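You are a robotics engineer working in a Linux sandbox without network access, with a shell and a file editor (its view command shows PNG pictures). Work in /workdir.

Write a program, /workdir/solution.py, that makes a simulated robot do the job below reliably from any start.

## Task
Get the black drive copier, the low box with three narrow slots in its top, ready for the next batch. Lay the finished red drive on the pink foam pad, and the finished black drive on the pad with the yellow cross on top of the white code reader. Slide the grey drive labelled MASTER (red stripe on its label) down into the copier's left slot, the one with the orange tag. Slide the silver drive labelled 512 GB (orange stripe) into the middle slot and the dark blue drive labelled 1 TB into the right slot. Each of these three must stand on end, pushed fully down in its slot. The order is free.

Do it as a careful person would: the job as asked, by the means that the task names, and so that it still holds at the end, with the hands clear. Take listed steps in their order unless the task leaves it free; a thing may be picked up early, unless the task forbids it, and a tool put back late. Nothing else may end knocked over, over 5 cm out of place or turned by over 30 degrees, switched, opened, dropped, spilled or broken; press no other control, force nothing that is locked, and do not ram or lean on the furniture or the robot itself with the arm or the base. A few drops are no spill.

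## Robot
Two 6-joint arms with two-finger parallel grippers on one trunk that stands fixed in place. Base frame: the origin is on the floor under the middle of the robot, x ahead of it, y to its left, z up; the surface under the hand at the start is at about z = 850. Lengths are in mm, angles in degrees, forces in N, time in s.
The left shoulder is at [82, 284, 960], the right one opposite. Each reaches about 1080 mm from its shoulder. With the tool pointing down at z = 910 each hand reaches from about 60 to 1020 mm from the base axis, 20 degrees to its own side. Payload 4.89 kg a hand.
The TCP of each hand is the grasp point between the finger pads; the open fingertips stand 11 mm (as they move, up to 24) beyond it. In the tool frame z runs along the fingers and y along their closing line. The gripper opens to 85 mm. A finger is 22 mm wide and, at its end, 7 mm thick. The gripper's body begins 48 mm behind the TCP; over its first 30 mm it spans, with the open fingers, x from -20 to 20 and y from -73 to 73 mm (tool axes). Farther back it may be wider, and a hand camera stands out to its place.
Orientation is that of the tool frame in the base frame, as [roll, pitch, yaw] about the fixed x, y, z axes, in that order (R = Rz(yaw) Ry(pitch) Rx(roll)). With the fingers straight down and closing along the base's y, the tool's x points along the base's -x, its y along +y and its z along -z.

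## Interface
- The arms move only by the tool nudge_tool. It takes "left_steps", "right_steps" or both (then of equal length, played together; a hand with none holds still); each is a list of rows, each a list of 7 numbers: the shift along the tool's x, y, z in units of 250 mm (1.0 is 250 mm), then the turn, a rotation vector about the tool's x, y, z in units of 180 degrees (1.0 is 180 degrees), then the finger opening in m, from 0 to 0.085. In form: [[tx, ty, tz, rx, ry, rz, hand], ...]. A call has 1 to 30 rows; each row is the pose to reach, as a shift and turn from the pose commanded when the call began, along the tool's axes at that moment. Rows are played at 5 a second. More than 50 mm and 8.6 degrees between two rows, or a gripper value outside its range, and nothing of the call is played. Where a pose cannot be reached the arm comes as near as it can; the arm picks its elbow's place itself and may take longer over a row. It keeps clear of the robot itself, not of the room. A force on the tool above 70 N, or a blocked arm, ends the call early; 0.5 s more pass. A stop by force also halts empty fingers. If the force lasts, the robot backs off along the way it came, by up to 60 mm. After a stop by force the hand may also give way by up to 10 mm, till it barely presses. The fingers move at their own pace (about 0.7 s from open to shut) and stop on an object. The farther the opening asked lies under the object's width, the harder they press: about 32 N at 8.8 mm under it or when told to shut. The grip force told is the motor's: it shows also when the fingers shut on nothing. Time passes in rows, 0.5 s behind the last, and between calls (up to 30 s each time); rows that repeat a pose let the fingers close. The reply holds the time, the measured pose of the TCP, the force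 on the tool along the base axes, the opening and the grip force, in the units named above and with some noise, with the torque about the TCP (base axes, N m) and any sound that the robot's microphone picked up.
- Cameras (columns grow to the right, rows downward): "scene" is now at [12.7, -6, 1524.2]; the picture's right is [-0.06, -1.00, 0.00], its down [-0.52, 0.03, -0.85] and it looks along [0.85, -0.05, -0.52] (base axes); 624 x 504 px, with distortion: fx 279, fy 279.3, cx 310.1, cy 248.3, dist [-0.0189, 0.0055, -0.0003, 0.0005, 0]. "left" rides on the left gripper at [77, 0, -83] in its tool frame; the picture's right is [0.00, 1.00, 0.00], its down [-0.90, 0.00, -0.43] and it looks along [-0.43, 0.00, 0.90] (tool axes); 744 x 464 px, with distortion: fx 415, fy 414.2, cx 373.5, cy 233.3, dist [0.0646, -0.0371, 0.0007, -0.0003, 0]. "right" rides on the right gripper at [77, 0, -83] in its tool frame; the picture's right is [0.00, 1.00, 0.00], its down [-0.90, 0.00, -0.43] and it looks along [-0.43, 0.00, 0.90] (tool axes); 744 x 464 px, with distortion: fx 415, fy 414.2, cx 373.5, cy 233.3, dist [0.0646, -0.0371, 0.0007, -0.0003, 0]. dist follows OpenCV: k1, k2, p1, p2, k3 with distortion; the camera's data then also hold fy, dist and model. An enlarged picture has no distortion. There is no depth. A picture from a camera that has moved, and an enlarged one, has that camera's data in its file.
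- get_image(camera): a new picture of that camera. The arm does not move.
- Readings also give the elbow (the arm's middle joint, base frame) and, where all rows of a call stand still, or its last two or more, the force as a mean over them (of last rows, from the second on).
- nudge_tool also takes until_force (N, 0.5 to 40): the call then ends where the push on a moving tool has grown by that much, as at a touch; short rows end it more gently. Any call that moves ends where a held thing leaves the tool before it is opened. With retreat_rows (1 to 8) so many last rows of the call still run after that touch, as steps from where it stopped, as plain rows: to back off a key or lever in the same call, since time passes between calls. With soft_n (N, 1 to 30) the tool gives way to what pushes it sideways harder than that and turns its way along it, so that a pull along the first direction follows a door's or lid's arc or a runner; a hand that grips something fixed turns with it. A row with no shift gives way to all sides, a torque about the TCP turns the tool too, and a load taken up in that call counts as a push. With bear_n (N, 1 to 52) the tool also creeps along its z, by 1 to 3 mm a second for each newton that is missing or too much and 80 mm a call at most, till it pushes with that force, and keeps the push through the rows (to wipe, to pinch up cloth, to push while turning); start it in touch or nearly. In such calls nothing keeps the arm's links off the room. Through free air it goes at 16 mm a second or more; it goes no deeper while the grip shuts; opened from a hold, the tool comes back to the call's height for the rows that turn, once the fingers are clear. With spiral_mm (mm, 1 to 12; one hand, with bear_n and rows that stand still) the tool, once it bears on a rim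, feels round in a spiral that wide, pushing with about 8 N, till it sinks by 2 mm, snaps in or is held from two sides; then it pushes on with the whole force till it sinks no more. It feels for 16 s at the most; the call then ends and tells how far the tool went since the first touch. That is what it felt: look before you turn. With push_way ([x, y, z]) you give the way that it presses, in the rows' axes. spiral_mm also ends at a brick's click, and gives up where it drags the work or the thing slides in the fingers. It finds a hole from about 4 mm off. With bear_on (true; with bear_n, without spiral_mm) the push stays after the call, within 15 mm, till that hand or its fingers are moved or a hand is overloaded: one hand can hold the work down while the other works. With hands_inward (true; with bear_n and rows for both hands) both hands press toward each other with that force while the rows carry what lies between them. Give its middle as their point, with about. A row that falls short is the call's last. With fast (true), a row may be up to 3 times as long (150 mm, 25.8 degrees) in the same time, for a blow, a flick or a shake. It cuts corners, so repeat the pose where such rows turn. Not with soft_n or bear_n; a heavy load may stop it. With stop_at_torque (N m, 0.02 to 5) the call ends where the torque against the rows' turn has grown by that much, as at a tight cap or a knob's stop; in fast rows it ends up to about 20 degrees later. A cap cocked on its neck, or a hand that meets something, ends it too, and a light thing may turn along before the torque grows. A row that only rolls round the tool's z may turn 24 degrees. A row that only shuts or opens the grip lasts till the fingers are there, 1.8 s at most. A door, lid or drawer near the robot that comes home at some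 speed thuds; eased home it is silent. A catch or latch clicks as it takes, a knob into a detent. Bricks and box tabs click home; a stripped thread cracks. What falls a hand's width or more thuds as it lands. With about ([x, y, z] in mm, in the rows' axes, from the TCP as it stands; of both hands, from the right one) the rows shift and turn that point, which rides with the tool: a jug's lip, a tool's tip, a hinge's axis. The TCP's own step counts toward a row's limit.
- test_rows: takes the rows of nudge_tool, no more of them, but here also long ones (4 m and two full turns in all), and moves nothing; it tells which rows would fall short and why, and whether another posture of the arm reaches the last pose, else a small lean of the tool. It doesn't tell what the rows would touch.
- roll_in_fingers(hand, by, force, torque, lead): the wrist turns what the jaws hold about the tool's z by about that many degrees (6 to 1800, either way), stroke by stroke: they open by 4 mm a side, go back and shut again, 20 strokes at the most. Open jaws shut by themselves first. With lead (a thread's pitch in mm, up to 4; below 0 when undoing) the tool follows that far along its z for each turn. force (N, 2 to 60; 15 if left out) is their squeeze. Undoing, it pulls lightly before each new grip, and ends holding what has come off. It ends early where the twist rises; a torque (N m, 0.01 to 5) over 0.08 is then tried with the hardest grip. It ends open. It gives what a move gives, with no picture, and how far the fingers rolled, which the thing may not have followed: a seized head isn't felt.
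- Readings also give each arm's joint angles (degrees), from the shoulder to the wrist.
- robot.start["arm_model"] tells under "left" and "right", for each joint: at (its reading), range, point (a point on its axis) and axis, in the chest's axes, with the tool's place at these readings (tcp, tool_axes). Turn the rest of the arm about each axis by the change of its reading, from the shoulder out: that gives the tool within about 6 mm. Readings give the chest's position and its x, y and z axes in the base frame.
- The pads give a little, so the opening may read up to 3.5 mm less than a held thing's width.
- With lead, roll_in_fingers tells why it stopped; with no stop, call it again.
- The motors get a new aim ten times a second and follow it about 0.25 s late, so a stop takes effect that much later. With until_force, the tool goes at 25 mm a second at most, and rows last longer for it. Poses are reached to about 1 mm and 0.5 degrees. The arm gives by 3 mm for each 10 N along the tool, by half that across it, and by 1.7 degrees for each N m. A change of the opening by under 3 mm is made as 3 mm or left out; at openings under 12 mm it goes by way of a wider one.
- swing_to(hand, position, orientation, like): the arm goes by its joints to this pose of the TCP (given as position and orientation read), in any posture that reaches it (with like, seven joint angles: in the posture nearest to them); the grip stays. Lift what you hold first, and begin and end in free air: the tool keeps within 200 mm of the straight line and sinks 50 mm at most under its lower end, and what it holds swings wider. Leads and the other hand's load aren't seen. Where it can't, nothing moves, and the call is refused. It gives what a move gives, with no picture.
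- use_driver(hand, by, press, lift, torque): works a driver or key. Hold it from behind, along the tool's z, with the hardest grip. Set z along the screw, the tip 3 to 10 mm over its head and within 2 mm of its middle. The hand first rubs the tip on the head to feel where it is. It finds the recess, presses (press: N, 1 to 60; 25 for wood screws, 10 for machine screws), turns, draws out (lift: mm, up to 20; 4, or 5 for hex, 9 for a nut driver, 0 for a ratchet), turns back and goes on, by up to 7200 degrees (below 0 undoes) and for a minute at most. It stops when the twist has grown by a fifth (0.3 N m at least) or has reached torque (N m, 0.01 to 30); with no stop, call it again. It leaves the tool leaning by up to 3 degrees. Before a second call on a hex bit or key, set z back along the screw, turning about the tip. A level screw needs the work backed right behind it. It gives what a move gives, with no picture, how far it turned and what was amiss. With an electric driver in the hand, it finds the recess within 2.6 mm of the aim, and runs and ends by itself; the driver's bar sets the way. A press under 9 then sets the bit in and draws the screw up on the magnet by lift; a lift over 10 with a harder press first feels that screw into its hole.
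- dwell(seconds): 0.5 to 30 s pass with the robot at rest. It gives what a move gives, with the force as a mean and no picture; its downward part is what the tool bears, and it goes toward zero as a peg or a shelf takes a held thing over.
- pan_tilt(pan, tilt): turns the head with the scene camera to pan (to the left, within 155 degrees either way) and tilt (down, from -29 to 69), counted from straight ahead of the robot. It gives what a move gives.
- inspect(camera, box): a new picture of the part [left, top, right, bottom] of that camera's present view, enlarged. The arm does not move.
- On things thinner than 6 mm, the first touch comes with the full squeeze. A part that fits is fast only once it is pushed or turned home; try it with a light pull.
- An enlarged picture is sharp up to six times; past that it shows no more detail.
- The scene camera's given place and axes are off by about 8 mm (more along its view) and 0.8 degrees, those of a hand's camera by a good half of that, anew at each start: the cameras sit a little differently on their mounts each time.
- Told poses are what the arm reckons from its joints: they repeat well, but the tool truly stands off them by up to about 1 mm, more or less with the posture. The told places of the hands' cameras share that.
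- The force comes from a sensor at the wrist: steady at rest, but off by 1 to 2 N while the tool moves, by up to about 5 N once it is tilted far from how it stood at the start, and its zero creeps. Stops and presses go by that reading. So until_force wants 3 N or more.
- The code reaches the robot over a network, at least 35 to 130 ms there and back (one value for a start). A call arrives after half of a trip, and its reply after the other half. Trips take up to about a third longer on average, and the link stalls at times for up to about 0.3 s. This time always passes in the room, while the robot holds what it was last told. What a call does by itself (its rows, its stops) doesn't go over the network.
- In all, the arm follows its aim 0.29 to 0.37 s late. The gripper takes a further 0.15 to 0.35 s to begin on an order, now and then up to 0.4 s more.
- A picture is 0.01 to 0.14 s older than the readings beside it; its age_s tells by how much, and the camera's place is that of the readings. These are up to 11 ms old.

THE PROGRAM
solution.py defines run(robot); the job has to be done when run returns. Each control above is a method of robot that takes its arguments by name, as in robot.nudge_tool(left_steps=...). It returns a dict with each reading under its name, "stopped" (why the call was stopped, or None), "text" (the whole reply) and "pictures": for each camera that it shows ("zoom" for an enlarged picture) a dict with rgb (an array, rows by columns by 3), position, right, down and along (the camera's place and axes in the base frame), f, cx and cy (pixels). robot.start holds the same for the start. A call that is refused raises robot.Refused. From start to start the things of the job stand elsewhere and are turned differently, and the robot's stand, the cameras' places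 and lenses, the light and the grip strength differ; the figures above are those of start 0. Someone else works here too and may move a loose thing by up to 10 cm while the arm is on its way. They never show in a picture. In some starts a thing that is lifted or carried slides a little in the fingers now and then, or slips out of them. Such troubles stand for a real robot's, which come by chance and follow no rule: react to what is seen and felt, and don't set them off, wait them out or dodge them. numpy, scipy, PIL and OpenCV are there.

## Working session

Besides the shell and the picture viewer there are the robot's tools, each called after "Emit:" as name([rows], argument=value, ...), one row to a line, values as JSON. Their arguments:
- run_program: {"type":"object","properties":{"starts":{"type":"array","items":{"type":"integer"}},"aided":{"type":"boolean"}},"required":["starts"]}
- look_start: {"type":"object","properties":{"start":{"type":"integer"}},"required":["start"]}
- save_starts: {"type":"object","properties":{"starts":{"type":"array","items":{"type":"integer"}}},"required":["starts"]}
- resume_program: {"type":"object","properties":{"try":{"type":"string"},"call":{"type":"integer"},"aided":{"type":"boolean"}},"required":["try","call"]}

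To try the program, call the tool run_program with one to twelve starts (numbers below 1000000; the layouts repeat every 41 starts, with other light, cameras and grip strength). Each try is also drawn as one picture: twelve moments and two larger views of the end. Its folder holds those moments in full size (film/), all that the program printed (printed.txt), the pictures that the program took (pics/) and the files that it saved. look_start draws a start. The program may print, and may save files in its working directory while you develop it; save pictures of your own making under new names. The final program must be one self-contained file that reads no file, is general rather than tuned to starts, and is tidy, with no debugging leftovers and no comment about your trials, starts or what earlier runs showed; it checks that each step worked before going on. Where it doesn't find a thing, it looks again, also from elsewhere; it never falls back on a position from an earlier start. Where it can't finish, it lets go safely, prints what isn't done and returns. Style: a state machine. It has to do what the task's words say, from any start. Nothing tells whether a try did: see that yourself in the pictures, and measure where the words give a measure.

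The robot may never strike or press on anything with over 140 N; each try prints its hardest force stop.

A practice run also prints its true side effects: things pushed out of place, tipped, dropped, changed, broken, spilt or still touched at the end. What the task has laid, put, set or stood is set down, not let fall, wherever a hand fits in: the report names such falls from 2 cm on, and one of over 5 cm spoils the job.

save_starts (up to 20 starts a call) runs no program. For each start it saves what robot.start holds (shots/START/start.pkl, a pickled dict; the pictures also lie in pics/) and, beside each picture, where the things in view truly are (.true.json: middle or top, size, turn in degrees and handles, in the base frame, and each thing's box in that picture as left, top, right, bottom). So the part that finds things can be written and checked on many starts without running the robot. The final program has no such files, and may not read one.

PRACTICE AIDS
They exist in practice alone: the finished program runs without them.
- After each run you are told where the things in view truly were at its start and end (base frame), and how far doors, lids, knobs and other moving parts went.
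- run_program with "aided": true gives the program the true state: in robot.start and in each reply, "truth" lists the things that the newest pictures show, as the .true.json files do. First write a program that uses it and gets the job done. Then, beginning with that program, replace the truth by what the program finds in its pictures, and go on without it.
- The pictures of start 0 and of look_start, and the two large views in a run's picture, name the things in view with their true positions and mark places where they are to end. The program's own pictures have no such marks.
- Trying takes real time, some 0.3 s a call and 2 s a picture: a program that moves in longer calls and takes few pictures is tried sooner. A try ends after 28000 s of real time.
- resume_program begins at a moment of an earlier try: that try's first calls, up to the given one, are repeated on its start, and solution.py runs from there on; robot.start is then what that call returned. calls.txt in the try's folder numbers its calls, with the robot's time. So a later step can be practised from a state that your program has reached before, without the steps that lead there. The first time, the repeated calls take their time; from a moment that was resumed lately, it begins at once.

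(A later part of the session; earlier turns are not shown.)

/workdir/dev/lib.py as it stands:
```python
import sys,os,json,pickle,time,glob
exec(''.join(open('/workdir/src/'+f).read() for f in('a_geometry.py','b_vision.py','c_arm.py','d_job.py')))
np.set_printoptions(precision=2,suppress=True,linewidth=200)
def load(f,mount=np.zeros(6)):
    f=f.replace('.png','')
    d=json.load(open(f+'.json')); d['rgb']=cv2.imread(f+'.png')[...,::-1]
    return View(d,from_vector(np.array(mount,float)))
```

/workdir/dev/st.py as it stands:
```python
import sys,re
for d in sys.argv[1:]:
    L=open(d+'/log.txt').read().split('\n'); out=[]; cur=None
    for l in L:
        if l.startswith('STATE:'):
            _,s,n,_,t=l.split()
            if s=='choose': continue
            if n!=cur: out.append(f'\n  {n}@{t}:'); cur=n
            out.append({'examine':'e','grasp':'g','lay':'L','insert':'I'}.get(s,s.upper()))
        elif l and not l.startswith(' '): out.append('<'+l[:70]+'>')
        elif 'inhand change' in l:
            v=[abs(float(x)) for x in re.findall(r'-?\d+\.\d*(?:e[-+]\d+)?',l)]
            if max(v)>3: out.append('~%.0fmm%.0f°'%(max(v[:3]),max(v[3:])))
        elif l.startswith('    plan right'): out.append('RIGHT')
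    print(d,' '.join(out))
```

```bash
cd /workdir && cp -r src src_v4 && python3 dev/st.py runs/020_start1051 && sed -n 425,650p runs/020_start1051/log.txt | grep -v "label .* None" | cut -c1-210
```

```text
runs/020_start1051 
  None@0: SURVEY 
  red@29.9: e g L <FAULT red 15 of 22> <LAY (red): the drive left the fingers> RECOVER SEARCH e DRAG e g L <LAY (red): the drive left the fingers> RECOVER SEARCH e g L 
  black@159.4: e g L <FAULT black 16 of 18> <LAY (black): the drive left the fingers> RECOVER SEARCH e g L 
  silver@228.5: e g L e g <GRASP (silver): the drive left the fingers> RECOVER SEARCH e g <GRASP (silver): the drive left the fingers> RECOVER SEARCH e g I <FAULT silver 10 of 19> <INSERT (silver): the drive left the fingers> RECOVER SEARCH e DRAG e g L e g L e g L e g ~2mm4° I PRESS 
  blue@497.6: e g L e g I <FAULT blue 16 of 21> <INSERT (blue): the drive left the fingers> RECOVER SEARCH e g L e g I <INSERT (blue): the drive left the fingers> RECOVER SEARCH e g L e g I <INSERT (blue): the drive left the fingers> RECOVER SEARCH e g I <INSERT (blue): the drive left the fingers> RECOVER SEARCH e g L e g I PRESS 
  master@788.5: e g L <LAY (master): the drive left the fingers> RECOVER SEARCH e g I <FAULT master 15 of 26> <INSERT (master): the drive left the fingers> RECOVER SEARCH e g L e g I PRESS CHECK 
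  red@930.4: SEARCH CHECK <All five drives are in place.>
    back [624.5 -37.2 854.8] yaw -9.0 tilt 180.0 err [-2.5 -1.2 -0.2] tyaw 170.0 ttilt 180
STATE: choose silver t 347.1
STATE: examine silver t 347.1
 #164 t361.5 l n17 [623.1, -37.3, 955.9] [179.9, 14.6, -179.7] F[-0.4, 0.3, 0.7] g84.6/0.0  
 #165 get_image {'camera': 'left'}
    back [624.9 -34.7 854.8] yaw -9.0 tilt 180.0 err [-2.1  1.3 -0.2] tyaw 170.0 ttilt 180
STATE: drag silver t 361.5
 #166 t364.0 l n4 [625.8, -34.1, 903.6] [179.9, 0.1, 179.8] F[-0.5, 0.2, 0.5] g0.0/22.1  
 #167 t366.7 l n12 [625.6, -34.9, 882.6] [179.9, 0.1, 179.8] F[-0.4, 0.0, 1.0] g0.0/20.3 {'until_force': 5} stopped in row 10 (left hand): touch
 #168 t369.2 l n9 [628.6, -6.3, 882.8] [-179.6, 0.2, 179.8] F[-0.3, -2.6, 7.3] g0.0/19.2  
 #169 t370.5 l n3 [628.4, -4.7, 908.2] [-179.8, 0.2, 179.8] F[-0.7, 0.2, -0.4] g0.0/22.4  
STATE: choose silver t 370.5
STATE: examine silver t 370.5
 #170 t372.1 l n4 [626.7, -5.0, 957.7] [-179.9, 15.1, -179.9] F[-0.6, 0.1, 0.0] g85.0/0.0  
 #171 get_image {'camera': 'left'}
    back [628.1  -7.4 854.8] yaw -9.0 tilt 180.0 err [-1.9 -1.4 -0.2] tyaw 170.0 ttilt 180
    plan [  0.   -0.  -11.6 180.    0.    0. ] 81 copier [-330.  -120.   -75.2] yaw 0.0 tilt 180.0 cpu 0.2
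STATE: grasp silver t 372.1
 #172 t376.8 l n17 [627.5, -6.5, 977.1] [-179.8, 6.1, 68.7] F[-0.1, 0.1, -0.3] g81.1/0.2  
 #173 t380.7 l n16 [628.1, -7.5, 901.5] [-180.0, 0.1, -9.1] F[0.0, 0.1, 0.4] g81.1/0.1  
 #174 t381.8 l n2 [628.0, -7.5, 894.9] [-180.0, 0.1, -9.0] F[-0.5, 0.3, 0.3] g81.1/0.0  
 #175 t383.9 l n7 [628.2, -7.2, 866.3] [-180.0, -0.4, -9.0] F[-0.2, 0.3, 0.3] g81.1/0.0 {'until_force': 6} 
 #176 t385.3 l n1 [628.2, -7.2, 866.5] [-180.0, -0.4, -9.1] F[0.1, -0.2, 0.5] g69.8/28.8  
 #177 t386.8 l n4 [628.1, -7.4, 884.2] [-180.0, -0.4, -9.0] F[-0.3, 0.1, -0.9] g69.8/28.7  
 #178 get_image {'camera': 'left'}
    find other None
    find other None
    find other None
    find other None
    find other None
    inhand change [-0.  0.  0.  0. -0.  0.]
STATE: lay silver t 386.8
 #179 t389.7 l n10 [436.8, -106.4, 885.0] [-179.9, -0.3, -7.0] F[-0.3, 0.1, -0.8] g69.8/29.0  
 #180 get_image {'camera': 'left'}
    find other None
    find other None
    find other None
    find other None
    find other None
    inhand change [-0.  0.  0.  0. -0.  0.]
 #181 t392.4 l n11 [436.8, -106.1, 866.6] [-179.9, -0.4, -7.0] F[-0.3, 0.8, 1.4] g69.8/28.8 {'until_force': 5} stopped in row 9 (left hand): touch
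 #182 t393.7 l n1 [436.8, -106.1, 866.6] [-179.9, -0.4, -7.0] F[-0.1, 0.1, 0.0] g80.0/0.0  
 #183 t395.2 l n4 [436.3, -106.2, 911.6] [-179.9, -0.4, -7.0] F[-0.4, 0.1, -0.7] g80.0/0.2  
 #184 get_image {'camera': 'left'}
    back [ 436.8 -106.1  854.9] yaw -6.0 tilt 180.0 err [-2.2 -0.1 -0.1] tyaw 173.0 ttilt 180
STATE: choose silver t 395.2
STATE: examine silver t 395.2
 #185 t401.8 l n28 [486.5, -105.7, 944.6] [-179.7, -15.2, -180.0] F[-0.4, 0.0, -0.5] g85.0/0.0  
 #186 get_image {'camera': 'left'}
    back [ 436.8 -106.1  854.9] yaw -6.0 tilt 180.0 err [-2.2 -0.1 -0.1] tyaw 173.0 ttilt 180
    plan [ -20.    -0.   -14.7   -0.  -135.    -0. ] 81 copier [-330. -120.  -30.] yaw 180.0 tilt 90.0 cpu 0.8
STATE: grasp silver t 401.8
 #187 t405.4 l n10 [416.4, -103.6, 904.5] [179.8, 45.2, 173.9] F[-0.2, -0.1, 0.2] g81.1/0.0  
 #188 t406.5 l n2 [417.2, -104.6, 897.8] [179.9, 44.8, 174.0] F[0.0, 0.4, 0.7] g81.1/0.1  
 #189 t408.6 l n7 [417.1, -103.4, 869.4] [179.8, 44.7, 174.0] F[-0.3, 0.5, 0.6] g81.1/0.0 {'until_force': 6} 
 #190 t410.1 l n1 [417.0, -103.3, 869.8] [179.8, 45.3, 174.0] F[-0.3, 0.5, 1.3] g69.8/29.2  
 #191 t411.6 l n4 [417.0, -103.4, 887.0] [179.8, 45.2, 173.9] F[0.0, 0.1, -0.6] g69.8/29.1  
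 #192 get_image {'camera': 'left'}
    find other None
    find other None
    find other None
    find other None
    find other None
    inhand change [0. 0. 0. 0. 0. 0.]
STATE: lay silver t 411.6
 #193 t415.9 l n17 [450.8, -107.5, 937.9] [-179.8, -44.7, 172.7] F[0.4, -0.3, -2.0] g69.8/29.0  
 #194 get_image {'camera': 'left'}
    find other None
    find other None
    find other None
    find other None
    find other None
    inhand change [0. 0. 0. 0. 0. 0.]
 #195 t418.6 l n11 [451.1, -107.9, 921.3] [-180.0, -44.8, 172.9] F[0.4, 0.1, -2.1] g69.8/28.7 {'until_force': 5} stopped in row 9 (left hand): touch
 #196 t419.9 l n1 [451.2, -107.9, 921.3] [179.9, -44.8, 172.9] F[0.6, -0.3, -1.9] g80.0/0.0  
 #197 t421.4 l n4 [482.1, -112.2, 953.1] [179.9, -44.7, 172.9] F[0.3, -0.3, -1.9] g80.0/0.1  
 #198 get_image {'camera': 'left'}
 #199 t424.6 l n11 [409.0, -102.6, 1000.1] [-180.0, 29.9, 172.9] F[-0.2, 0.3, 0.3] g85.0/0.1  
 #200 get_image {'camera': 'left'}
    label silver [ 435.2 -105.4  899.5] yaw -75.7 tilt 90.0 like 0.90 sup 1.00 err [-1.8 -0.4 -0.5] tyaw -66.0 ttilt 90
STATE: choose silver t 424.6
STATE: examine silver t 424.6
 #201 t426.1 l n2 [407.2, -102.6, 998.1] [179.9, 29.9, 173.3] F[0.2, 0.4, 0.4] g85.0/0.1  
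 #202 get_image {'camera': 'left'}
    label silver [ 435.3 -105.3  899.4] yaw -57.8 tilt 89.9 like 0.90 sup 1.00 err [-1.7 -0.3 -0.6] tyaw -66.0 ttilt 90
    label blue [532.9  18.6 854.9] yaw 92.1 tilt 0.1 like 0.93 sup 1.00 err [-2.1  0.6 -0.1] tyaw 92.0 ttilt 0
    plan [  0.    0.   14.7  68.9  -0.  166.3] 81 copier [-410.  -120.   -75.2] yaw 180.0 tilt 0.0 cpu 0.7
STATE: grasp silver t 426.1
 #203 t428.4 l n4 [420.4, -103.3, 934.6] [-179.7, 45.0, 174.0] F[0.2, 0.0, 0.5] g81.1/0.1  
 #204 get_image {'camera': 'left'}
    label silver [ 435.3 -105.2  899.6] yaw -19.1 tilt 89.9 like 0.87 sup 0.93 err [-1.7 -0.2 -0.4] tyaw -66.0 ttilt 90
 #205 t430.0 l n2 [420.3, -103.0, 927.6] [179.6, 45.0, 172.9] F[0.2, 0.4, 0.9] g81.1/0.0  
 #206 t432.1 l n7 [420.1, -103.8, 899.3] [179.6, 45.0, 173.0] F[0.1, 0.3, 1.0] g81.1/0.0 {'until_force': 6} 
 #207 t433.5 l n1 [420.3, -103.5, 899.2] [179.8, 44.8, 173.1] F[-0.1, 0.1, 0.8] g69.8/28.6  
 #208 t435.0 l n4 [420.6, -103.9, 918.1] [179.8, 44.8, 173.1] F[0.3, 0.6, -0.5] g69.8/28.9  
 #209 get_image {'camera': 'left'}
    find other [ 435.3 -105.5  918.7] yaw -82.5 tilt 90.0 like 0.78 sup 0.71 err [-1.7 -0.5 -0.3] tyaw 168.0 ttilt 90
    inhand change [ 0.2  0.2  0.2  0.  -0.1  0. ]
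STATE: lay silver t 435.0
 #210 t440.2 l n21 [385.0, -99.0, 920.4] [179.9, -5.0, 73.4] F[0.1, -0.2, -0.3] g69.8/28.4  
 #211 t445.0 l n20 [358.2, -97.0, 887.3] [-179.6, -45.3, -7.3] F[-0.1, 0.6, -0.1] g69.8/28.5  
 #212 get_image {'camera': 'left'}
    find other [358.3 -96.6 872.4] yaw 173.1 tilt 0.3 like 0.78 sup 0.71 err [-0.7  0.4  0.4] tyaw 173.0 ttilt 1
    inhand change [-0.6 -0.5 -0.1  0.   0.  -0. ]
 #213 t446.4 l n2 [357.1, -95.7, 877.7] [179.6, -44.9, -6.8] F[-0.1, 0.2, 0.3] g69.8/28.8  
 #214 t448.3 l n8 [356.8, -96.7, 869.8] [179.6, -45.1, -6.7] F[0.2, 0.8, 1.5] g69.8/29.0 {'until_force': 5} stopped in row 6 (left hand): touch
 #215 t449.6 l n1 [356.7, -96.8, 869.8] [-179.7, -45.0, -7.2] F[0.1, 0.6, 0.6] g80.0/0.1  
 #216 t451.1 l n4 [325.1, -92.7, 901.7] [-179.7, -45.1, -7.2] F[0.2, 0.3, 0.1] g80.0/0.1  
 #217 get_image {'camera': 'left'}
    label silver [356.5 -96.8 854.9] yaw 173.2 tilt 0.6 like 0.90 sup 0.98 err [-1.5  0.2 -0.1] tyaw 173.0 ttilt 0
STATE: choose silver t 451.1
STATE: examine silver t 451.1
 #218 t458.3 l n30 [406.0, -97.1, 944.2] [-179.9, -15.1, 179.7] F[-0.3, 0.2, -0.6] g84.6/0.2  
 #219 get_image {'camera': 'left'}
    label silver [356.5 -97.1 855.1] yaw 173.3 tilt 0.3 like 0.92 sup 0.90 err [-1.5 -0.1  0.1] tyaw 173.0 ttilt 0
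    plan [-20.    0.   14.7  -0.  -45.   -0. ] 81 copier [ 0.  0. 10.] yaw 180.0 tilt 90.0 cpu 0.4
STATE: grasp silver t 458.3
 #220 t460.7 l n6 [376.5, -99.5, 905.1] [-179.9, -45.0, 173.5] F[0.8, -0.1, -1.7] g80.7/0.0  
 #221 get_image {'camera': 'left'}
    label silver [356.7 -97.  855.1] yaw 173.1 tilt 0.3 like 0.89 sup 0.93 err [-1.3 -0.   0.1] tyaw 173.0 ttilt 0
 #222 t462.5 l n2 [376.7, -99.5, 898.1] [-179.9, -44.9, 173.0] F[0.3, -0.1, -1.7] g80.7/0.0  
 #223 t464.6 l n7 [377.0, -99.1, 870.0] [-179.9, -44.9, 173.0] F[0.9, -0.1, -1.6] g80.7/0.1 {'until_force': 6} 
 #224 t465.9 l n1 [377.0, -99.1, 870.2] [-179.8, -44.9, 172.9] F[0.9, 0.2, -0.5] g69.8/28.8  
 #225 t467.5 l n4 [376.9, -99.0, 887.6] [-179.9, -44.9, 173.0] F[0.4, -0.4, -2.8] g69.8/28.8  
 #226 get_image {'camera': 'left'}
    find other [356.5 -96.6 870.4] yaw 173.1 tilt 4.2 like 0.80 sup 1.00 err [-0.5 -0.6  0.4] tyaw 173.0 ttilt 4
    inhand change [ 0.2  0.1 -2.1 -0.   4.2 -0.1]
STATE: insert silver t 467.5
 #227 t472.6 l n20 [762.6, -25.2, 1025.5] [179.8, 40.7, 172.7] F[-0.4, 0.1, -0.4] g69.8/28.9  
 #228 get_image {'camera': 'left'}
    find other [ 778.4  -27.3 1003.3] yaw -0.8 tilt 92.0 like 0.85 sup 0.95 err [-1.6 -1.3 -0.7] tyaw -1.0 ttilt 92
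    inhand change [ 0.4  0.1 -0.4  0.   2.2 -0.1]
    find slot [778.  -26.8 929.7] yaw -7.0 tilt 0.2 like 0.87 sup 1.00 err [ -15.  -109.8   39.7] tyaw -97.0 ttilt None
 #229 t474.1 l n2 [763.4, -25.6, 1016.8] [180.0, 38.8, 172.9] F[0.1, 0.6, 0.3] g69.8/28.7  
 #230 get_image {'camera': 'left'}
    find other [778.8 -27.3 994. ] yaw 149.7 tilt 90.0 like 0.84 sup 1.00 err [-1.2 -1.3 -1. ] tyaw -130.0 ttilt 90
    inhand change [ 0.1 -0.3 -0.3  0.  -0.1  0.1]
    find slot [778.2 -26.8 929.7] yaw -6.8 tilt 0.0 like 0.81 sup 1.00 err [ -14.8 -109.8   39.7] tyaw -97.0 ttilt None
 #231 t475.7 l n2 [762.7, -24.2, 1007.6] [-179.9, 38.8, 172.9] F[0.1, 0.1, 0.4] g69.8/28.7  
 #232 t478.6 l n11 [762.9, -25.3, 988.5] [180.0, 38.7, 172.9] F[-0.2, 0.3, 0.2] g69.8/28.5 {'until_force': 12} 
 #233 get_image {'camera': 'left'}
    find other [778.1 -27.  966. ] yaw 151.2 tilt 89.9 like 0.76 sup 0.90 err [-1.9 -1.  -0. ] tyaw -32.0 ttilt 90
    inhand change [-0.3 -0.   0.1  0.   0.  -0. ]
 #234 t482.4 l n13 [763.0, -25.5, 961.9] [-179.9, 39.5, 173.5] F[-0.7, 0.7, 14.4] g69.8/28.9 {'until_force': 22} 
 #235 t483.3 l n1 [763.0, -25.5, 961.9] [-179.9, 39.4, 173.5] F[0.2, 0.6, 1.4] g69.8/28.5  
 #236 t484.6 l n1 [763.0, -25.5, 961.9] [-179.9, 39.4, 173.5] F[0.0, 0.5, 0.9] g80.0/0.0  
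 #237 t486.1 l n4 [734.8, -22.2, 996.2] [-179.9, 39.5, 173.5] F[0.3, 0.1, 0.6] g80.0/0.0  
 #238 get_image {'camera': 'left'}
    label silver [777.9 -27.1 939.2] yaw 171.9 tilt 87.2 like 0.79 sup 1.00 err [-2.1 -1.1 -0.8] tyaw 174.0 ttilt 90
STATE: press silver t 486.1
 #239 t489.2 l n10 [779.5, -27.9, 1033.5] [-179.9, 0.3, -179.9] F[-0.2, -0.5, 0.6] g0.0/23.6  
 #240 t491.8 l n12 [780.1, -27.8, 1013.1] [-179.9, -0.3, -179.9] F[0.1, 0.4, 0.9] g0.0/23.2 {'until_force': 5} stopped in row 10 (left hand): touch
 #241 t494.3 l n11 [779.4, -27.6, 1013.2] [-179.6, 0.1, -179.9] F[-0.9, -0.2, 4.1] g0.0/23.9 {'until_force': 35} stopped in row 9 (left hand): touch
 #242 t495.7 l n3 [779.8, -27.7, 1036.7] [179.9, 0.1, -179.9] F[-0.3, 0.0, -0.4] g0.0/23.2  
 #243 t497.6 l n6 [751.9, -24.3, 1039.4] [-179.9, 28.5, 173.5] F[0.2, 0.3, 0.8] g85.0/0.0  
 #244 get_image {'camera': 'left'}
    label silver [778.4 -27.  939.9] yaw -79.1 tilt 90.0 like 0.89 sup 1.00 err [-1.6 -1.  -0.1] tyaw 176.0 ttilt 90
STATE: choose silver t 497.6
STATE: examine blue t 497.6
 #245 t500.2 l n8 [581.7, 19.2, 944.9] [-179.9, -15.1, 180.0] F[0.4, -0.2, -0.4] g85.0/0.0  
 #246 get_image {'camera': 'left'}
    label blue [533.8  17.9 855.1] yaw 91.9 tilt 0.3 like 0.97 sup 1.00 err [-1.2 -0.1  0.1] tyaw 92.0 ttilt 0
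    plan [ 0.   0.  11.6 -0.   0.   0. ] 81 copier [-330.     0.   -75.2] yaw 180.0 tilt 0.0 cpu 0.5
STATE: grasp blue t 500.2
 #247 t504.6 l n15 [534.3, 17.7, 901.7] [-179.9, 0.1, 91.5] F[0.3, 0.0, 0.0] g81.1/0.0  
 #248 get_image {'camera': 'left'}
    label blue [533.9  18.4 855.2] yaw 91.9 tilt 0.2 like 0.97 sup 1.00 err [-1.1  0.4  0.2] tyaw 92.0 ttilt 0
 #249 t506.3 l n2 [534.8, 19.0, 895.2] [-179.9, -0.5, 92.1] F[-0.1, -0.1, 0.3] g81.1/0.0  
 #250 t508.4 l n7 [533.6, 18.4, 866.6] [179.7, 0.0, 92.1] F[-0.2, 0.0, 0.5] g81.1/0.0 {'until_force': 6} 
 #251 t509.8 l n1 [533.6, 18.4, 866.8] [179.7, 0.0, 92.1] F[-0.3, 0.1, 0.6] g69.8/29.2  
 #252 t511.3 l n4 [533.3, 18.7, 884.1] [179.7, 0.0, 92.1] F[-0.1, -0.1, -1.2] g69.8/28.8  
 #253 get_image {'camera': 'left'}
    find other [533.4  18.3 872.4] yaw 92.0 tilt 0.1 like 0.95 sup 1.00 err [-1.6 -0.7  0.4] tyaw 92.0 ttilt 0
    inhand change [-0.4 -0.  -0.  -0.  -0.1  0.1]
STATE: lay blue t 511.3
 #254 t514.9 l n12 [450.9, 12.2, 884.4] [179.7, 0.1, 173.1] F[0.1, 0.0, -0.4] g69.8/28.9  
 #255 get_image {'camera': 'left'}
    find other [451.3  12.2 872.6] yaw 173.0 tilt 0.1 like 0.94 sup 1.00 err [-0.7 -0.8  0.6] tyaw 173.0 ttilt 0
    inhand change [ 0.1  0.  -0.1  0.  -0.1  0. ]
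 #256 t516.5 l n2 [450.5, 14.2, 874.0] [-179.8, 0.4, 173.0] F[-0.2, -0.2, -0.5] g69.8/28.1  
 #257 t518.1 l n7 [449.9, 13.2, 866.6] [179.6, 0.2, 173.0] F[0.0, 0.1, 0.8] g69.8/29.0 {'until_force': 5} stopped in row 5 (left hand): touch
 #258 t519.5 l n1 [449.9, 13.2, 866.6] [179.6, 0.2, 173.0] F[-0.4, 0.1, 0.1] g80.0/0.0  
 #259 t521.0 l n4 [450.0, 13.3, 912.3] [179.6, 0.3, 173.0] F[-0.1, -0.1, -0.2] g80.0/0.1  
 #260 get_image {'camera': 'left'}
    label blue [450.4  13.4 855.4] yaw 172.9 tilt 0.3 like 0.97 sup 1.00 err [-1.6 -0.6  0.4] tyaw 173.0 ttilt 0
STATE: choose blue t 521.0
STATE: examine blue t 521.0
 #261 t523.2 l n5 [499.7, 13.7, 945.4] [-179.9, -15.1, 179.9] F[0.2, -0.1, -0.7] g85.0/0.0  
 #262 get_image {'camera': 'left'}
    label blue [450.5  13.1 855.1] yaw 172.9 tilt 0.1 like 0.97 sup 1.00 err [-1.5 -0.9  0.1] tyaw 173.0 ttilt 0
    plan [-20.    0.   14.7  -0.  -45.   -0. ] 81 copier [   0. -110.   10.] yaw 180.0 tilt 90.0 cpu 0.4
STATE: grasp blue t 523.2
 #263 t525.6 l n6 [470.8, 10.9, 904.2] [-179.8, -45.1, 173.1] F[0.7, -0.1, -1.5] g81.1/0.0  
 #264 get_image {'camera': 'left'}
    label blue [450.9  12.9 855.2] yaw 172.9 tilt 0.4 like 0.95 sup 1.00 err [-1.1 -1.1  0.2] tyaw 173.0 ttilt 0
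 #265 t527.3 l n2 [470.6, 10.0, 898.4] [-179.8, -45.1, 172.6] F[0.9, -0.2, -2.1] g81.1/0.0  
 #266 t529.4 l n7 [470.6, 10.9, 869.9] [179.4, -44.7, 173.1] F[0.8, 0.0, -2.1] g81.1/0.1 {'until_force': 6} 
 #267 t530.7 l n1 [470.7, 10.9, 870.1] [179.4, -44.7, 173.1] F[0.6, 0.1, -0.6] g69.8/29.1  
 #268 t532.2 l n4 [470.5, 10.6, 887.6] [179.4, -44.7, 173.1] F[0.7, -0.3, -2.9] g69.8/28.2  
 #269 get_image {'camera': 'left'}
    find other [450.8  13.2 872.6] yaw 172.9 tilt 0.2 like 0.90 sup 1.00 err [-1.2 -0.8  0.6] tyaw 173.0 ttilt 0
    inhand change [-0.   0.1 -0.1 -0.   0.1 -0. ]
STATE: insert blue t 532.2
FAULT blue 16 of 21
 #270 t536.9 l n18 [707.6, -98.6, 1024.4] [179.7, 45.0, 173.3] F[-0.1, 0.1, 0.0] g76.0/0.1  
 #271 t538.6 l n1 [707.5, -98.7, 1024.3] [179.8, 45.1, 173.3] F[0.2, 0.1, 0.1] g58.1/0.0  
INSERT (blue): the drive left the fingers
STATE: recover blue t 538.6
 #272 t540.0 l n1 [707.5, -98.7, 1024.3] [179.8, 45.1, 173.3] F[0.2, 0.1, -0.3] g84.6/0.1  
 #273 t541.5 l n4 [675.7, -95.0, 1055.7] [179.8, 45.1, 173.3] F[0.4, 0.1, -0.1] g84.6/0.0  
STATE: search blue t 541.5
 #274 t545.8 l n18 [379.5, 461.1, 1200.5] [179.9, 0.0, -179.8] F[-0.2, 0.0, 0.1] g84.6/0.2  
 #275 inspect {'camera': 'scene', 'box': [263, 156, 436, 296]}
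```

```bash
cd /workdir && grep -n "foam" runs/020_start1051/log.txt | cut -c1-260 | head -40; ls runs/020_start1051 runs/020_start1051/pics | head -30; cat dev/pics.py; cat dev/mont.py
```

```text
59:    foam [ 573.9 -107.   862.5] yaw -5.0 tilt 0.0 err [-0.1 -1.  -0.5] tyaw None ttilt None
60:    bench {'copier': '[778.4 -26.7 930. ] yaw -7.0 tilt 0.0', 'reader': '[ 561.1 -417.5  912. ] yaw -6.6 tilt 0.0', 'red': '[778.7 -26.7 934.7] yaw -96.8 tilt 0.0', 'black': '[ 765.5 -135.6  934.7] yaw -96.9 tilt 0.0', 'silver': '[599.9 116.2 854.8] yaw -7.
66:    plan [ 0.   0.  11.6 -0.   0.   0. ] 81 foam [ 0.   0.  17.2] yaw 0.0 tilt 0.0 cpu 0.4
173:    plan [ 0.   0.  11.6 -0.   0.   0. ] 81 foam [ 0.   0.  17.2] yaw 0.0 tilt 0.0 cpu 1.2
190:    foam [ 573.5 -106.9  862.5] yaw -4.8 tilt 0.0 err [-0.5 -0.9 -0.5] tyaw None ttilt None
1137:    foam [ 506.7 -181.5  862.5] yaw 12.3 tilt 0.0 err [-1.3 -0.5 -0.5] tyaw None ttilt None
1194:    foam [ 506.9 -181.7  862.5] yaw 12.2 tilt 0.0 err [-1.1 -0.7 -0.5] tyaw None ttilt None
runs/020_start1051:
calls.txt
film
film.png
log.txt
pics
printed.txt
solution.py

runs/020_start1051/pics:
000_left.json
000_left.png
000_right.json
000_right.png
000_scene.json
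000_scene.png
005_scene.json
005_scene.png
006_zoom.json
006_zoom.png
007_zoom.json
007_zoom.png
008_zoom.json
008_zoom.png
009_zoom.json
009_zoom.png
012_left.json
012_left.png
014_left.json
014_left.png
import sys,re,glob,os
def picmap(d):
    """call number -> picture file"""
    calls=[int(m.group(1)) for l in open(d+'/log.txt') if (m:=re.match(r' #(\d+) (get_image|inspect)',l))]
    fs=[f[:-4] for f in sorted(glob.glob(d+'/pics/*.png')) if not os.path.basename(f).startswith('000')]
    return dict(zip(calls,fs))
if __name__=='__main__':
    m=picmap(sys.argv[1]); print(' '.join(m[int(k)]+'.png' for k in sys.argv[2:]))
import cv2,sys,numpy as np
out=sys.argv[1]; n=int(sys.argv[2]); fs=sys.argv[3:]
ims=[cv2.imread(f) for f in fs]
H=max(i.shape[0] for i in ims); W=max(i.shape[1] for i in ims)
ims=[cv2.copyMakeBorder(i,0,H-i.shape[0],0,W-i.shape[1],cv2.BORDER_CONSTANT) for i in ims]
for i,f in zip(ims,fs): cv2.putText(i,f.split('/')[-1][:-4],(3,14),0,.45,(0,255,255),1)
while len(ims)%n: ims.append(ims[0]*0)
cv2.imwrite(out,np.vstack([np.hstack(ims[i:i+n]) for i in range(0,len(ims),n)]))
```

```bash
cd /workdir && cat dev/t_cal.py; sed -n 1,70p runs/020_start1025/log.txt | cut -c1-200; cat dev/t_mock.py; cat dev/mock.py
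```

```text
exec(open('/workdir/dev/lib.py').read())
sys.path.insert(0,'dev'); from pics import picmap
import types,re
MO={}
for d in sys.argv[1:]:
    n=int(d.split('start')[1])%41; pm=picmap(d); fs=[f for f in pm.values() if 'left' in f][:5]
    th=json.load(open(f'/workdir/shots/{n}/pics/000_scene.true.json'))['things']
    T=sorted([t for t in th if t['name']=='solid-state drive'],key=lambda t:(t['centre'][2],t['centre'][1]))
    P={k:shift(*t['centre'])@shift(z=-.25)@turn('z',t['yaw']) for k,t in zip(('blue','silver','master','black','red'),T)}
    J=Job.__new__(Job); J.bench=Bench(); J.bench.update({k:shift(3,-4,-7)@p for k,p in P.items()})
    C=shift(*T[4]['centre'][:2],930)@turn('z',T[4]['yaw']+90); J.bench['copier']=C; P['tag']=C@LEFT_SLOT
    it=iter(fs); J.look_at=lambda *a,**k: load(next(it)); J.arm=types.SimpleNamespace()
    _a=adjust
    pl=J.calibrate(None); MO[d]=to_vector(J.arm.mount)
    print(d,MO[d],{k:(p[:3,3]-P[k][:3,3]).round(1) for k,p in pl.items()})
pickle.dump(MO,open('dev/mounts.pkl','wb'))
STATE: survey None t 0
 #1 t2.6 l n10 [379.2, 462.0, 1200.4] [-179.9, 0.1, 180.0] F[1.0, -0.6, -1.2] g85.1/0.1  
 #2 t5.8 r n13 [379.7, -461.5, 1200.4] [179.8, 0.0, 180.0] F[0.9, 0.7, 0.7] g85.1/0.0  
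 #3 pan_tilt {'pan': 0, 'tilt': 44}
 #4 get_image {'camera': 'scene'}
 #5 inspect {'camera': 'scene', 'box': [132, 112, 488, 400]}
 #6 inspect {'camera': 'scene', 'box': [206, 154, 310, 238]}
    find tag [869.3 176.9 933.8] yaw -0.8 tilt 0.9 like 0.78 sup 1.00 
 #7 inspect {'camera': 'scene', 'box': [365, 187, 476, 277]}
    find cross [ 740.  -367.5  876.9] yaw -1.7 tilt 2.1 like 0.81 sup 1.00 err [ 55.  -26.5 -35.1] tyaw -90.0 ttilt None
 #8 inspect {'camera': 'scene', 'box': [159, 161, 352, 317]}
    label red [871.   67.6 936.8] yaw -90.9 tilt 0.2 like 0.90 sup 0.86 err [ 8.  -5.4  1.8] tyaw -90.0 ttilt 0
    label black [867.4 -42.4 937.9] yaw -90.8 tilt 0.2 like 0.95 sup 0.95 err [ 4.4 -5.4  2.9] tyaw -90.0 ttilt 0
    label silver [675.1 190.2 859.6] yaw -1.7 tilt 0.4 like 0.91 sup 1.00 err [ 6.1 -4.8  4.6] tyaw -1.0 ttilt 0
    label blue [632.   78.8 860.1] yaw 151.1 tilt 0.5 like 0.93 sup 1.00 err [ 5.  -4.2  5.1] tyaw 151.0 ttilt 0
    label master [617.  310.6 860.9] yaw 134.2 tilt 0.6 like 0.93 sup 0.88 err [ 6.  -4.4  5.9] tyaw 135.0 ttilt 0
 #9 t16.4 l n13 [665.4, 170.6, 1032.3] [-180.0, -10.1, 135.1] F[-0.4, 0.9, 0.2] g85.1/0.0  
 #10 get_image {'camera': 'left'}
    label red None
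    label black None
    label silver [668.9 194.1 840.3] yaw -1.1 tilt 0.6 like 0.90 sup 0.95 err [ -0.1  -0.9 -14.7] tyaw -1.0 ttilt 0
    label blue [627.7  82.2 840.3] yaw 151.6 tilt 0.6 like 0.95 sup 0.98 err [  0.7  -0.8 -14.7] tyaw 151.0 ttilt 0
    label master None
    find tag None
 #11 t21.4 l n14 [662.3, 218.2, 1033.2] [179.8, -10.1, -130.2] F[-0.1, -1.0, -0.2] g85.1/0.0  
 #12 get_image {'camera': 'left'}
    label red None
    label black None
    label silver [670.3 195.  840. ] yaw -1.1 tilt 0.5 like 0.87 sup 0.93 err [  1.3   0.  -15. ] tyaw -1.0 ttilt 0
    label blue None
    label master [611.5 315.3 839.6] yaw 135.0 tilt 0.6 like 0.76 sup 0.98 err [  0.5   0.3 -15.4] tyaw 135.0 ttilt 0
    find tag None
 #13 t24.6 l n9 [691.9, 192.7, 930.0] [179.9, -14.8, -180.0] F[-0.3, -0.1, 1.3] g85.1/0.1  
 #14 get_image {'camera': 'left'}
    label red None
    label black None
    label silver [669.2 194.4 840.6] yaw -1.1 tilt 0.7 like 0.85 sup 0.98 err [  0.2  -0.6 -14.4] tyaw -1.0 ttilt 0
    label blue [628.   82.5 840.8] yaw 151.7 tilt 0.4 like 0.97 sup 1.00 err [  1.   -0.5 -14.2] tyaw 151.0 ttilt 0
    label master [610.4 314.6 840.6] yaw 135.0 tilt 0.6 like 0.71 sup 0.69 err [ -0.6  -0.4 -14.4] tyaw 135.0 ttilt 0
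    find tag None
 #15 t27.6 l n8 [812.7, 85.2, 1092.9] [-180.0, 15.0, -160.0] F[0.8, 1.0, -1.0] g85.1/0.1  
 #16 get_image {'camera': 'left'}
    label red [870.2  75.  922.1] yaw -90.2 tilt 0.5 like 0.95 sup 1.00 err [  7.2   2.  -12.9] tyaw -90.0 ttilt 0
    label black [869.8 -34.9 922.9] yaw -90.2 tilt 0.4 like 0.97 sup 1.00 err [  6.8   2.1 -12.1] tyaw -90.0 ttilt 0
    label silver None
    label blue None
    label master None
    find tag [870.8 185.2 916. ] yaw -0.2 tilt 1.2 like 0.94 sup 1.00 err [ 6.8  2.2 26. ] tyaw -90.0 ttilt None
 #17 t30.4 l n8 [822.9, 106.7, 1038.5] [-179.8, 25.2, 160.3] F[0.7, -1.2, 0.4] g85.1/0.0  
 #18 get_image {'camera': 'left'}
    label red [872.   69.7 923.4] yaw -90.3 tilt 0.6 like 0.94 sup 1.00 err [  9.   -3.3 -11.6] tyaw -90.0 ttilt 0
    label black [871.5 -40.3 923.7] yaw -90.3 tilt 0.6 like 0.96 sup 1.00 err [  8.5  -3.3 -11.3] tyaw -90.0 ttilt 0
    label silver None
    label blue None
    label master None
    find tag [872.3 179.6 918.2] yaw -0.3 tilt 1.2 like 0.90 sup 1.00 err [ 8.3 -3.4 28.2] tyaw -90.0 ttilt None
SURVEY (bench): too little was seen to calibrate the camera
Not in place: red, black, silver, blue, master
import sys,time; sys.path[:0]=['/workdir','/workdir/dev']
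import cv2; cv2.setNumThreads(1)
from mock import *
for n in map(int,sys.argv[1:]):
    m=Mock(n,n); t=time.time(); S.run(m); print('==',n,'BAD' if m.result() else 'ok',m.result(),m.events,'t',round(m.t),'calls',m.n,'pics',m.pics,'minclear',round(m.minclear,1),'cpu',round(time.time()-t))
"""Crude kinematic stand-in for the robot, for checking the program's logic offline."""
import numpy as np, cv2, json, pickle, itertools
from scipy.spatial.transform import Rotation as Rot
import solution as S
from solution import shift,turn,apply,inverse,from_vector,to_vector,corners,DRIVE,FOAM,norm
def tex(pat,hx,hy,base,off=(0,0)):
    x,y=np.meshgrid((np.arange(int(hx*2*4))+.5)/4-hx,(np.arange(int(hy*2*4))+.5)/4-hy)
    return pat.colour_at(np.dstack([x-off[0],y-off[1]]))
TEX={n:tex(S.LABEL[n],50,35,None) for n in S.DRIVES}
t=tex(S.TAGGED_SLOT,85,180,None,(5,110))
for v in(0,-110): t=np.where(tex(S.SLOT,85,180,None,(5,v))<30,24,t)
TEX['copier']=t.astype(np.float32); TEX['reader']=tex(S.CROSS,85,100,None)
COL={**S.CASE,'copier':(55,58,64),'reader':(180,178,170),'foam':(200,125,140)}
class Refused(Exception): pass
class Mock:
    Refused=Refused
    def __init__(s,n,seed=0,hook=None):
        s.rng=np.random.default_rng(seed); s.hook=hook
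        s.start=pickle.load(open(f'/workdir/shots/{n}/start.pkl','rb'))
        th=json.load(open(f'/workdir/shots/{n}/pics/000_scene.true.json'))['things']
        T=sorted([t for t in th if t['name']=='solid-state drive'],key=lambda t:(t['centre'][2],t['centre'][1]))
        s.P={k:shift(*t['centre'])@shift(z=-.25)@turn('z',t['yaw']) for k,t in zip(('blue','silver','master','black','red'),T)}
        s.B=B=shift(*T[4]['centre'][:2],930)@turn('z',T[4]['yaw']+90); s.X=B@shift(-168,-415,-18)
        s.P['foam']=B@shift(-195,-105,-67.5)
        s.tool={h:shift(*s.start[h+'_position'])@turn('xyz',s.start[h+'_orientation']) for h in('left','right')}
        s.w={'left':85.,'right':85.}; s.held={}; s.t=0; s.n=0; s.pics=0; s.pt=s.start['head pan, tilt']; s.events=[]
        s.mount={c:from_vector(s.rng.normal(size=6)*np.repeat([2.5,.27],3)*(1.8 if c=='scene' else 1)) for c in('left','right','scene')}
        s.room=S.Room(S.boxes_about(B,S.AROUND_COPIER)+S.boxes_about(s.X,S.AROUND_READER)); s.arms={h:S.Arm(s,h) for h in s.tool}; s.minclear=99
    def reply(s,stopped=None):
        r={'stopped':stopped,'text':stopped or '','pictures':{},'time_s':round(s.t,1)}
        for h,T in s.tool.items():
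            r[h+'_position']=T[:3,3].round(1).tolist(); r[h+'_orientation']=Rot.from_matrix(T[:3,:3]).as_euler('xyz',degrees=True).round(1).tolist()
            r[h+'_grip_width']=s.w[h]; r[h+'_grip_force']=32. if h in s.held else 0.; r[h+'_contact_force']=[0,0,0]
        s.n+=1
        if s.n>2500: raise RuntimeError('endless')
        return r
    def floor(s,pts,but=None):
        z=np.full(len(pts),850.); q=apply(inverse(s.B),pts)
        z[(abs(q[:,0]+5)<85)&(abs(q[:,1])<180)]=930
        for v in(-110,0,110): z[(abs(q[:,0])<7.2)&(abs(q[:,1]-v)<38)]=890
        q=apply(inverse(s.X),pts); z[(abs(q[:,0])<85)&(abs(q[:,1])<100)]=912
        for n,P in s.P.items():
            if n==but: continue
            c=corners(P,FOAM if n=='foam' else DRIVE); hull=cv2.convexHull(c[:,:2].astype(np.float32))
            ins=np.array([cv2.pointPolygonTest(hull,(float(p[0]),float(p[1])),False)>0 for p in pts]); z[ins]=np.maximum(z[ins],c[:,2].max())
        return z
    def body(s,P): return apply(P,np.array(list(itertools.product((-.5,-.25,0,.25,.5),(-.5,0,.5),(-.5,.5))))*DRIVE)
    def depth(s,h,T):
        p=apply(T,S.finger_marks(s.w[h],0)); n=None
        if h in s.held: n,L=s.held[h]; p=np.vstack([p,s.body(T@L)])
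        return (s.floor(p,n)-p[:,2]).max()
    def drop(s,h):
        n,L=s.held.pop(h); p=s.body(s.P[n]); d=(s.floor(p,n)-p[:,2]).max(); s.P[n]=shift(z=d)@s.P[n]
        if d<-8: s.events.append(f'{n} fell {-d:.0f}')
    def nudge_tool(s,left_steps=None,right_steps=None,until_force=None,**kw):
        stop=None
        for h,rows in(('left',left_steps),('right',right_steps)):
            if not rows: continue
            T0=prev=s.tool[h]; Ts=[T0@from_vector(np.array(r[:6])*np.repeat([250,180],3)) for r in rows]
            assert 1<=len(rows)<=30
            for T,r in zip(Ts,rows):
                if not S.near(prev,T,50,8.6) or not 0<=r[6]<=.085: s.events.append('refused'); raise Refused('row too long')
                prev=T
            for T,r in zip(Ts,rows):
                s.t+=.2; w=r[6]*1000
                if h in s.held:
                    if w>s.w[h]+1: s.drop(h); s.w[h]=w
                else:
                    for n in S.DRIVES:
                        L=inverse(s.tool[h])@s.P[n]
                        for ax,W in((1,70),(2,9.5)):
                            q=apply(inverse(L),[(x,L[1,3],z) for x in(-11,-5,0,5,11) for z in(16,10,0,-10)])
                            if w<W<s.w[h] and abs(L[1,ax])>.97 and abs(L[1,3])<(s.w[h]-W)/2+1 and (abs(q)<DRIVE/2+[0,1,0]).all(1).any():
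                                L[1,3]=0; s.held[h]=(n,L); w=W+.1
                    s.w[h]=w
                a=s.tool[h]; v=to_vector(inverse(a)@T); k=int(norm(v[:3])/(.5 if until_force else 10))+1
                for i in range(1,k+1):
                    U=a@from_vector(v*i/k)
                    if s.depth(h,U)>max(.3,s.depth(h,s.tool[h])+.05):
                        stop='touch' if until_force else 'force'
                        if not until_force: s.events.append(f'CRASH at {U[:3,3].round()}')
                        break
                    s.tool[h]=U
                c=s.arms[h].clearance(s.tool[h],s.room); s.minclear=min(s.minclear,c)
                if h in s.held: s.P[s.held[h][0]]=s.tool[h]@s.held[h][1]
                if s.hook: stop=s.hook(s,h) or stop
                if stop: break
        s.t+=.6
        return s.reply(stop)
    def dwell(s,seconds): s.t+=seconds; return s.reply()
    def pan_tilt(s,pan,tilt): s.pt=[pan,tilt]; return s.reply()
    def cam(s,c):
        p=dict(s.start['pictures'][c]); p.pop('dist'); p['fy']=p['f']
        if c=='scene': T=shift(5,0,1505)@turn('ZY',s.pt); T[:3,:3]=T[:3,:3]@np.array([[0,0,1],[-1,0,0],[0,-1,0]])
        else: T=shift(76.3,0,-83); T[:3,:3]=np.array([[0,1,0],[-.9026,0,-.4305],[-.4305,0,.9026]]).T; T=s.tool[c]@T
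        p.update(position=T[:3,3],right=T[:3,0],down=T[:3,1],along=T[:3,2]); return p,T@s.mount[c]
    def render(s,p,T):
        H,W=p['rgb'].shape[:2]; K=np.array([[2*p['f'],0,2*p['cx']+.5],[0,2*p['f'],2*p['cy']+.5],[0,0,1]]); s.pics+=1
        im=np.zeros((2*H,2*W,3),np.uint8); im[:]=(45,100,78); Z=np.zeros((2*H,2*W),np.float32)
        for n,P,size in [('copier',s.B@shift(-5,0,-40),np.array([170,360,80])),('reader',s.X@shift(0,0,-31),np.array([170,200,62]))]+[(n,P,FOAM if n=='foam' else DRIVE) for n,P in s.P.items()]:
            C=inverse(T)@P
            for ax in range(3):
                for sg in(-1,1):
                    a,b=[i for i in range(3) if i!=ax]; o=C[:3,3]+sg*C[:3,ax]*size[ax]/2; nrm=sg*C[:3,ax]
                    if nrm@o>=0: continue
                    q=np.array([o+i*C[:3,a]*size[a]/2+j*C[:3,b]*size[b]/2 for i in(-1,1) for j in(-1,1)])@K.T
                    if (q[:,2]<5).all(): continue
                    x0,y0,x1,y1=0,0,2*W,2*H
                    if (q[:,2]>5).all(): u=q[:,:2]/q[:,2:]; x0,y0=np.clip(u.min(0)-1,0,[2*W,2*H]).astype(int); x1,y1=np.clip(u.max(0)+2,0,[2*W,2*H]).astype(int)
                    if x1<=x0 or y1<=y0: continue
                    M=inverse(K@np.c_[C[:3,a],C[:3,b],o]).astype(np.float32); X=np.arange(x0,x1,dtype=np.float32)[None]; Y=np.arange(y0,y1,dtype=np.float32)[:,None]
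                    u,v,w=[m[0]*X+(m[1]*Y+m[2]) for m in M]; u/=w+1e-12; v/=w+1e-12
                    m=(abs(u)<=size[a]/2)&(abs(v)<=size[b]/2)&(w>Z[y0:y1,x0:x1]); Z[y0:y1,x0:x1][m]=w[m]
                    if ax==2 and sg==1 and n in TEX: t=TEX[n]; im[y0:y1,x0:x1][m]=t[np.minimum((v[m]+size[b]/2)*4,t.shape[0]-1).astype(int),np.minimum((u[m]+size[a]/2)*4,t.shape[1]-1).astype(int)]
                    else: im[y0:y1,x0:x1][m]=np.array(COL[n])*(1 if ax==2 else .8)
        im=cv2.resize(im,(W,H),interpolation=cv2.INTER_AREA); p['rgb']=np.clip(im+s.rng.normal(size=(H,W,1))*2,0,255).astype(np.uint8); s.lastpic=p['rgb']; return p
    def get_image(s,camera): return {'pictures':{camera:s.render(*s.cam(camera))},'stopped':None,'text':''}
    def inspect(s,camera,box):
        p,T=s.cam(camera); H,W=p['rgb'].shape[:2]; assert 0<=box[0]<box[2]<=W and 0<=box[1]<box[3]<=H,box
        k=W/(box[2]-box[0]); p.update(f=p['f']*k,cx=(p['cx']-box[0])*k,cy=(p['cy']-box[1])*k); p.pop('fy')
        return {'pictures':{'zoom':s.render(p,T)},'stopped':None,'text':''}
    def result(s):
        bad=[]
        for n,v in S.SLOT_OFFSET.items():
            if norm((inverse(s.B)@s.P[n])[:3,3]-(0,v,10))>5: bad.append(n)
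        if norm((inverse(s.P['foam'])@s.P['red'])[:3,3]-(0,0,17.25))>10: bad.append('red')
        if norm((inverse(s.X)@s.P['black'])[:3,3]-(0,0,4.75))>15: bad.append('black')
        return bad
```

```bash
cd /workdir && python3 dev/st.py runs/020_start1036 runs/020_start1039 runs/020_start1046 runs/020_start1038 | cut -c1-900; cat dev/after.sh; cat dev/merits.py
```

```text
runs/020_start1036 
  None@0: SURVEY 
  red@28.8: e g L <FAULT red 10 of 22> <LAY (red): the drive left the fingers> RECOVER SEARCH e SEARCH e SEARCH e <EXAMINE (red): the camera cannot be brought there> RECOVER e <EXAMINE (red): the camera cannot be brought there> RECOVER e <EXAMINE (red): the camera cannot be brought there> RECOVER e <EXAMINE (red): the camera cannot be brought there> RECOVER e <EXAMINE (red): the camera cannot be brought there> RECOVER e <EXAMINE (red): the camera cannot be brought there> RECOVER e <EXAMINE (red): the camera cannot be brought there> RECOVER e <EXAMINE (red): the camera cannot be brought there> RECOVER e <EXAMINE (red): the camera cannot be brought there> RECOVER e <EXAMINE (red): the camera cannot be brought there> RECOVER e <EXAMINE (red): the camera cannot be brought there> RECOVER 
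  black@150.7: e g L <FAULT black 14 of 24> <LAY (black): the drive left the fingers> RECOVER SEARCH e DRAG e g L ~3mm4° e g L 
  silver@278.3: e SEARCH e <EXAMINE (silver): the camera cannot be brought there> RECOVER e <EXAMINE (silver): the camera cannot be brought there> RECOVER e <EXAMINE (silver): the camera cannot be brought there> RECOVER e <EXAMINE (silver): the camera cannot be brought there> RECOVER e <EXAMINE (silver): the camera cannot be brought there> RECOVER e <EXAMINE (silver): the camera cannot be brought there> RECOVER e <EXAMINE (silver): the camera cannot be brought there> RECOVER e <EXAMINE (silver): the camera cannot be brought there> RECOVER e <EXAMINE (silver): the camera cannot be brought there> RECOVER e <EXAMINE (silver): the camera cannot be brought there> RECOVER e <EXAMINE (silver): the camera cannot be brought there> RECOVER e <EXAMINE (silver): the camera cannot be brought there> RECOVER e <EXAMINE (silver): the camera cannot be brought there> RECOVER 
  blue@292.2: e g L e g I <FAULT blue 13 of 18> <INSERT (blue): the drive left the fingers> RECOVER SEARCH e g L e g I PRESS 
  master@464.1: e g L e g I <FAULT master 4 of 19> <INSERT (master): the drive left the fingers> RECOVER SEARCH e g I PRESS CHECK <Not in place: red, silver>
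runs/020_start1039 
  None@0: SURVEY 
  red@29.4: e g L <FAULT red 14 of 22> <LAY (red): the drive left the fingers> RECOVER SEARCH e e e SEARCH e DRAG <DRAG (red): the fingertips missed the drive> RECOVER e SEARCH e SEARCH e SEARCH e g e e SEARCH e <EXAMINE (red): the camera cannot be brought there> RECOVER e <EXAMINE (red): the camera cannot be brought there> RECOVER e <EXAMINE (red): the camera cannot be brought there> RECOVER 
  black@1130.6: e g ~4mm0° L <FAULT black 9 of 23> <LAY (black): the drive left the fingers> RECOVER SEARCH e g L e g L 
  silver@1219.3: e g L <LAY (silver): the drive left the fingers> RECOVER SEARCH e g L e g I <FAULT silver 13 of 19> <INSERT (silver): the drive left the fingers> RECOVER SEARCH e g L SEARCH e g L e g L <LAY (silver): the drive left the fingers> RECOVER SEARCH e g L <LAY (silver): the drive left the fingers> RECOVER SEARCH e g L e g I PRESS 
  blue@1525.3: e SEARCH e SEARCH e g e SEARCH e g e SEARCH e SEARCH e SEARCH e g e SEARCH e SEARCH e SEARCH e SEARCH e SEARCH 
  master@3133.6: e g L <LAY (master): the drive left the fingers> RECOVER SEARCH e g L e g I <FAULT master 6 of 20> <INSERT (master): the drive left the fingers> RECOVER SEARCH e g L e g I PRESS CHECK <Not in place: red, blue>
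runs/020_start1046 
  None@0: SURVEY 
  red@31.2: e g e e g L <FAULT red 9 of 17> <LAY (red): the drive left the fingers> RECOVER SEARCH e g L SEARCH e g L e g L <LAY (red): the foam pad is not where it was> RECOVER L <LAY (red): the drive left the fingers> RECOVER SEARCH e g L <LAY (red): the drive left the fingers> RECOVER SEARCH e g L 
  black@270.8: e g L <FAULT black 16 of 18> <LAY (black): the drive left the fingers> RECOVER SEARCH e g L 
  silver@341.8: e g L <LAY (silver): the drive left the fingers> RECOVER SEARCH e g I <FAULT silver 19 of 21> <INSERT (silver): the drive left the fingers> RECOVER SEARCH e g I PRESS 
  blue@465.0: e g L e g I <FAULT blue 14 of 21> <INSERT (blue): the drive left the fingers> RECOVER SEARCH e g L e g L e g L e g L e g L e g L e g L e g L e g L e g L e g L e g L 
  master@851.0: e g ~5mm0° L <LAY (master): the drive left the fingers> RECOVER SEARCH e g L e g I <FAULT master 9 of 19> <INSERT (master): the drive left the fingers> RECOVER SEARCH e g L e g I ~4mm1° PRESS CHECK <Not in place: blue>
runs/020_start1038 
  None@0: SURVEY 
  red@28.8: e g L <FAULT red 8 of 20> <LAY (red): the drive left the fingers> RECOVER SEARCH e g L ~4mm0° 
  black@100.5: e g L <FAULT black 8 of 18> <LAY (black): the drive left the fingers> RECOVER SEARCH e DRAG e DRAG e DRAG e g L e g L e g L 
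  silver@272.4: e g L ~4mm0° e g <GRASP (silver): the drive left the fingers> RECOVER SEARCH e g I <FAULT silver 11 of 19> <INSERT (silver): the drive left the fingers> RECOVER SEARCH e g L <LAY (silver): the drive left the fingers> RECOVER SEARCH e g L <LAY (silver): the drive left the fingers> RECOVER SEARCH e g L e g L e g I ~5mm0° PRESS 
  blue@525.7: e g L e g I <FAULT blue 5 of 21> <INSERT (blue): the drive left the fingers> RECOVER SEARCH e g L e g I <INSERT (blue): the drive left the fingers> RECOVER SEARCH e g L e g I ~2mm3° PRESS 
  master@709.4: e g <GRASP (master): the drive left the fingers> RECOVER SEARCH e g L e g I <FAULT master 13 of 20> <INSERT (master): the drive left the fingers> RECOVER SEARCH e g L SEARCH e g I PRESS CHECK <All five drives are in place.>
# after.sh run pattern picks : pictures after the first line matching pattern
python3 /workdir/dev/pics.py runs/$1 $(awk "/$2/{f=1} f" runs/$1/log.txt | grep -o "^ #[0-9]* \(get_image\|inspect\)" | tr -dc '0-9\n' | sed -n "$3")
import sys,re,collections,numpy as np
R=collections.defaultdict(list)
for d in sys.argv[1:]:
    st=None;first=False
    for l in open(d+'/log.txt'):
        if l.startswith('STATE:'): _,st,name,_,t=l.split()
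        elif re.match(r' #\d+ (get_image|inspect)',l): first=True; call=l.split()[0]
        elif l.startswith('    label') and first and (l.split()[1]==name or st=='check'):
            first=False
            m=re.search(r'tilt ([\d.]+) like ([\d.]+) sup ([\d.]+) err \[(.*)\] tyaw \S+ ttilt (\S+)',l)
            if not m: R[st].append((None,d,call,l.strip())); continue
            e=np.linalg.norm([float(x) for x in m[4].split()]); dt=abs(float(m[1])-float(m[5]))
            R[st].append((float(m[2])+float(m[3]),d,call,f'{l.split()[1]} like {m[2]} sup {m[3]} err {e:.1f} dtilt {dt:.1f} ttilt {m[5]}',e>5 or dt>5))
for st,L in R.items():
    if st in('survey','search'): continue
    G=sorted([x for x in L if x[0]]); print(st,len(L),'none',len(L)-len(G))
    for x in G[:9]+[x for x in G[9:] if x[4]]: print('   %.2f'%x[0],x[1][5:],*x[2:4],'WRONG' if x[4] else '')
    print('   none:',[(x[1][5:],x[2]) for x in L if not x[0]][:12])
```

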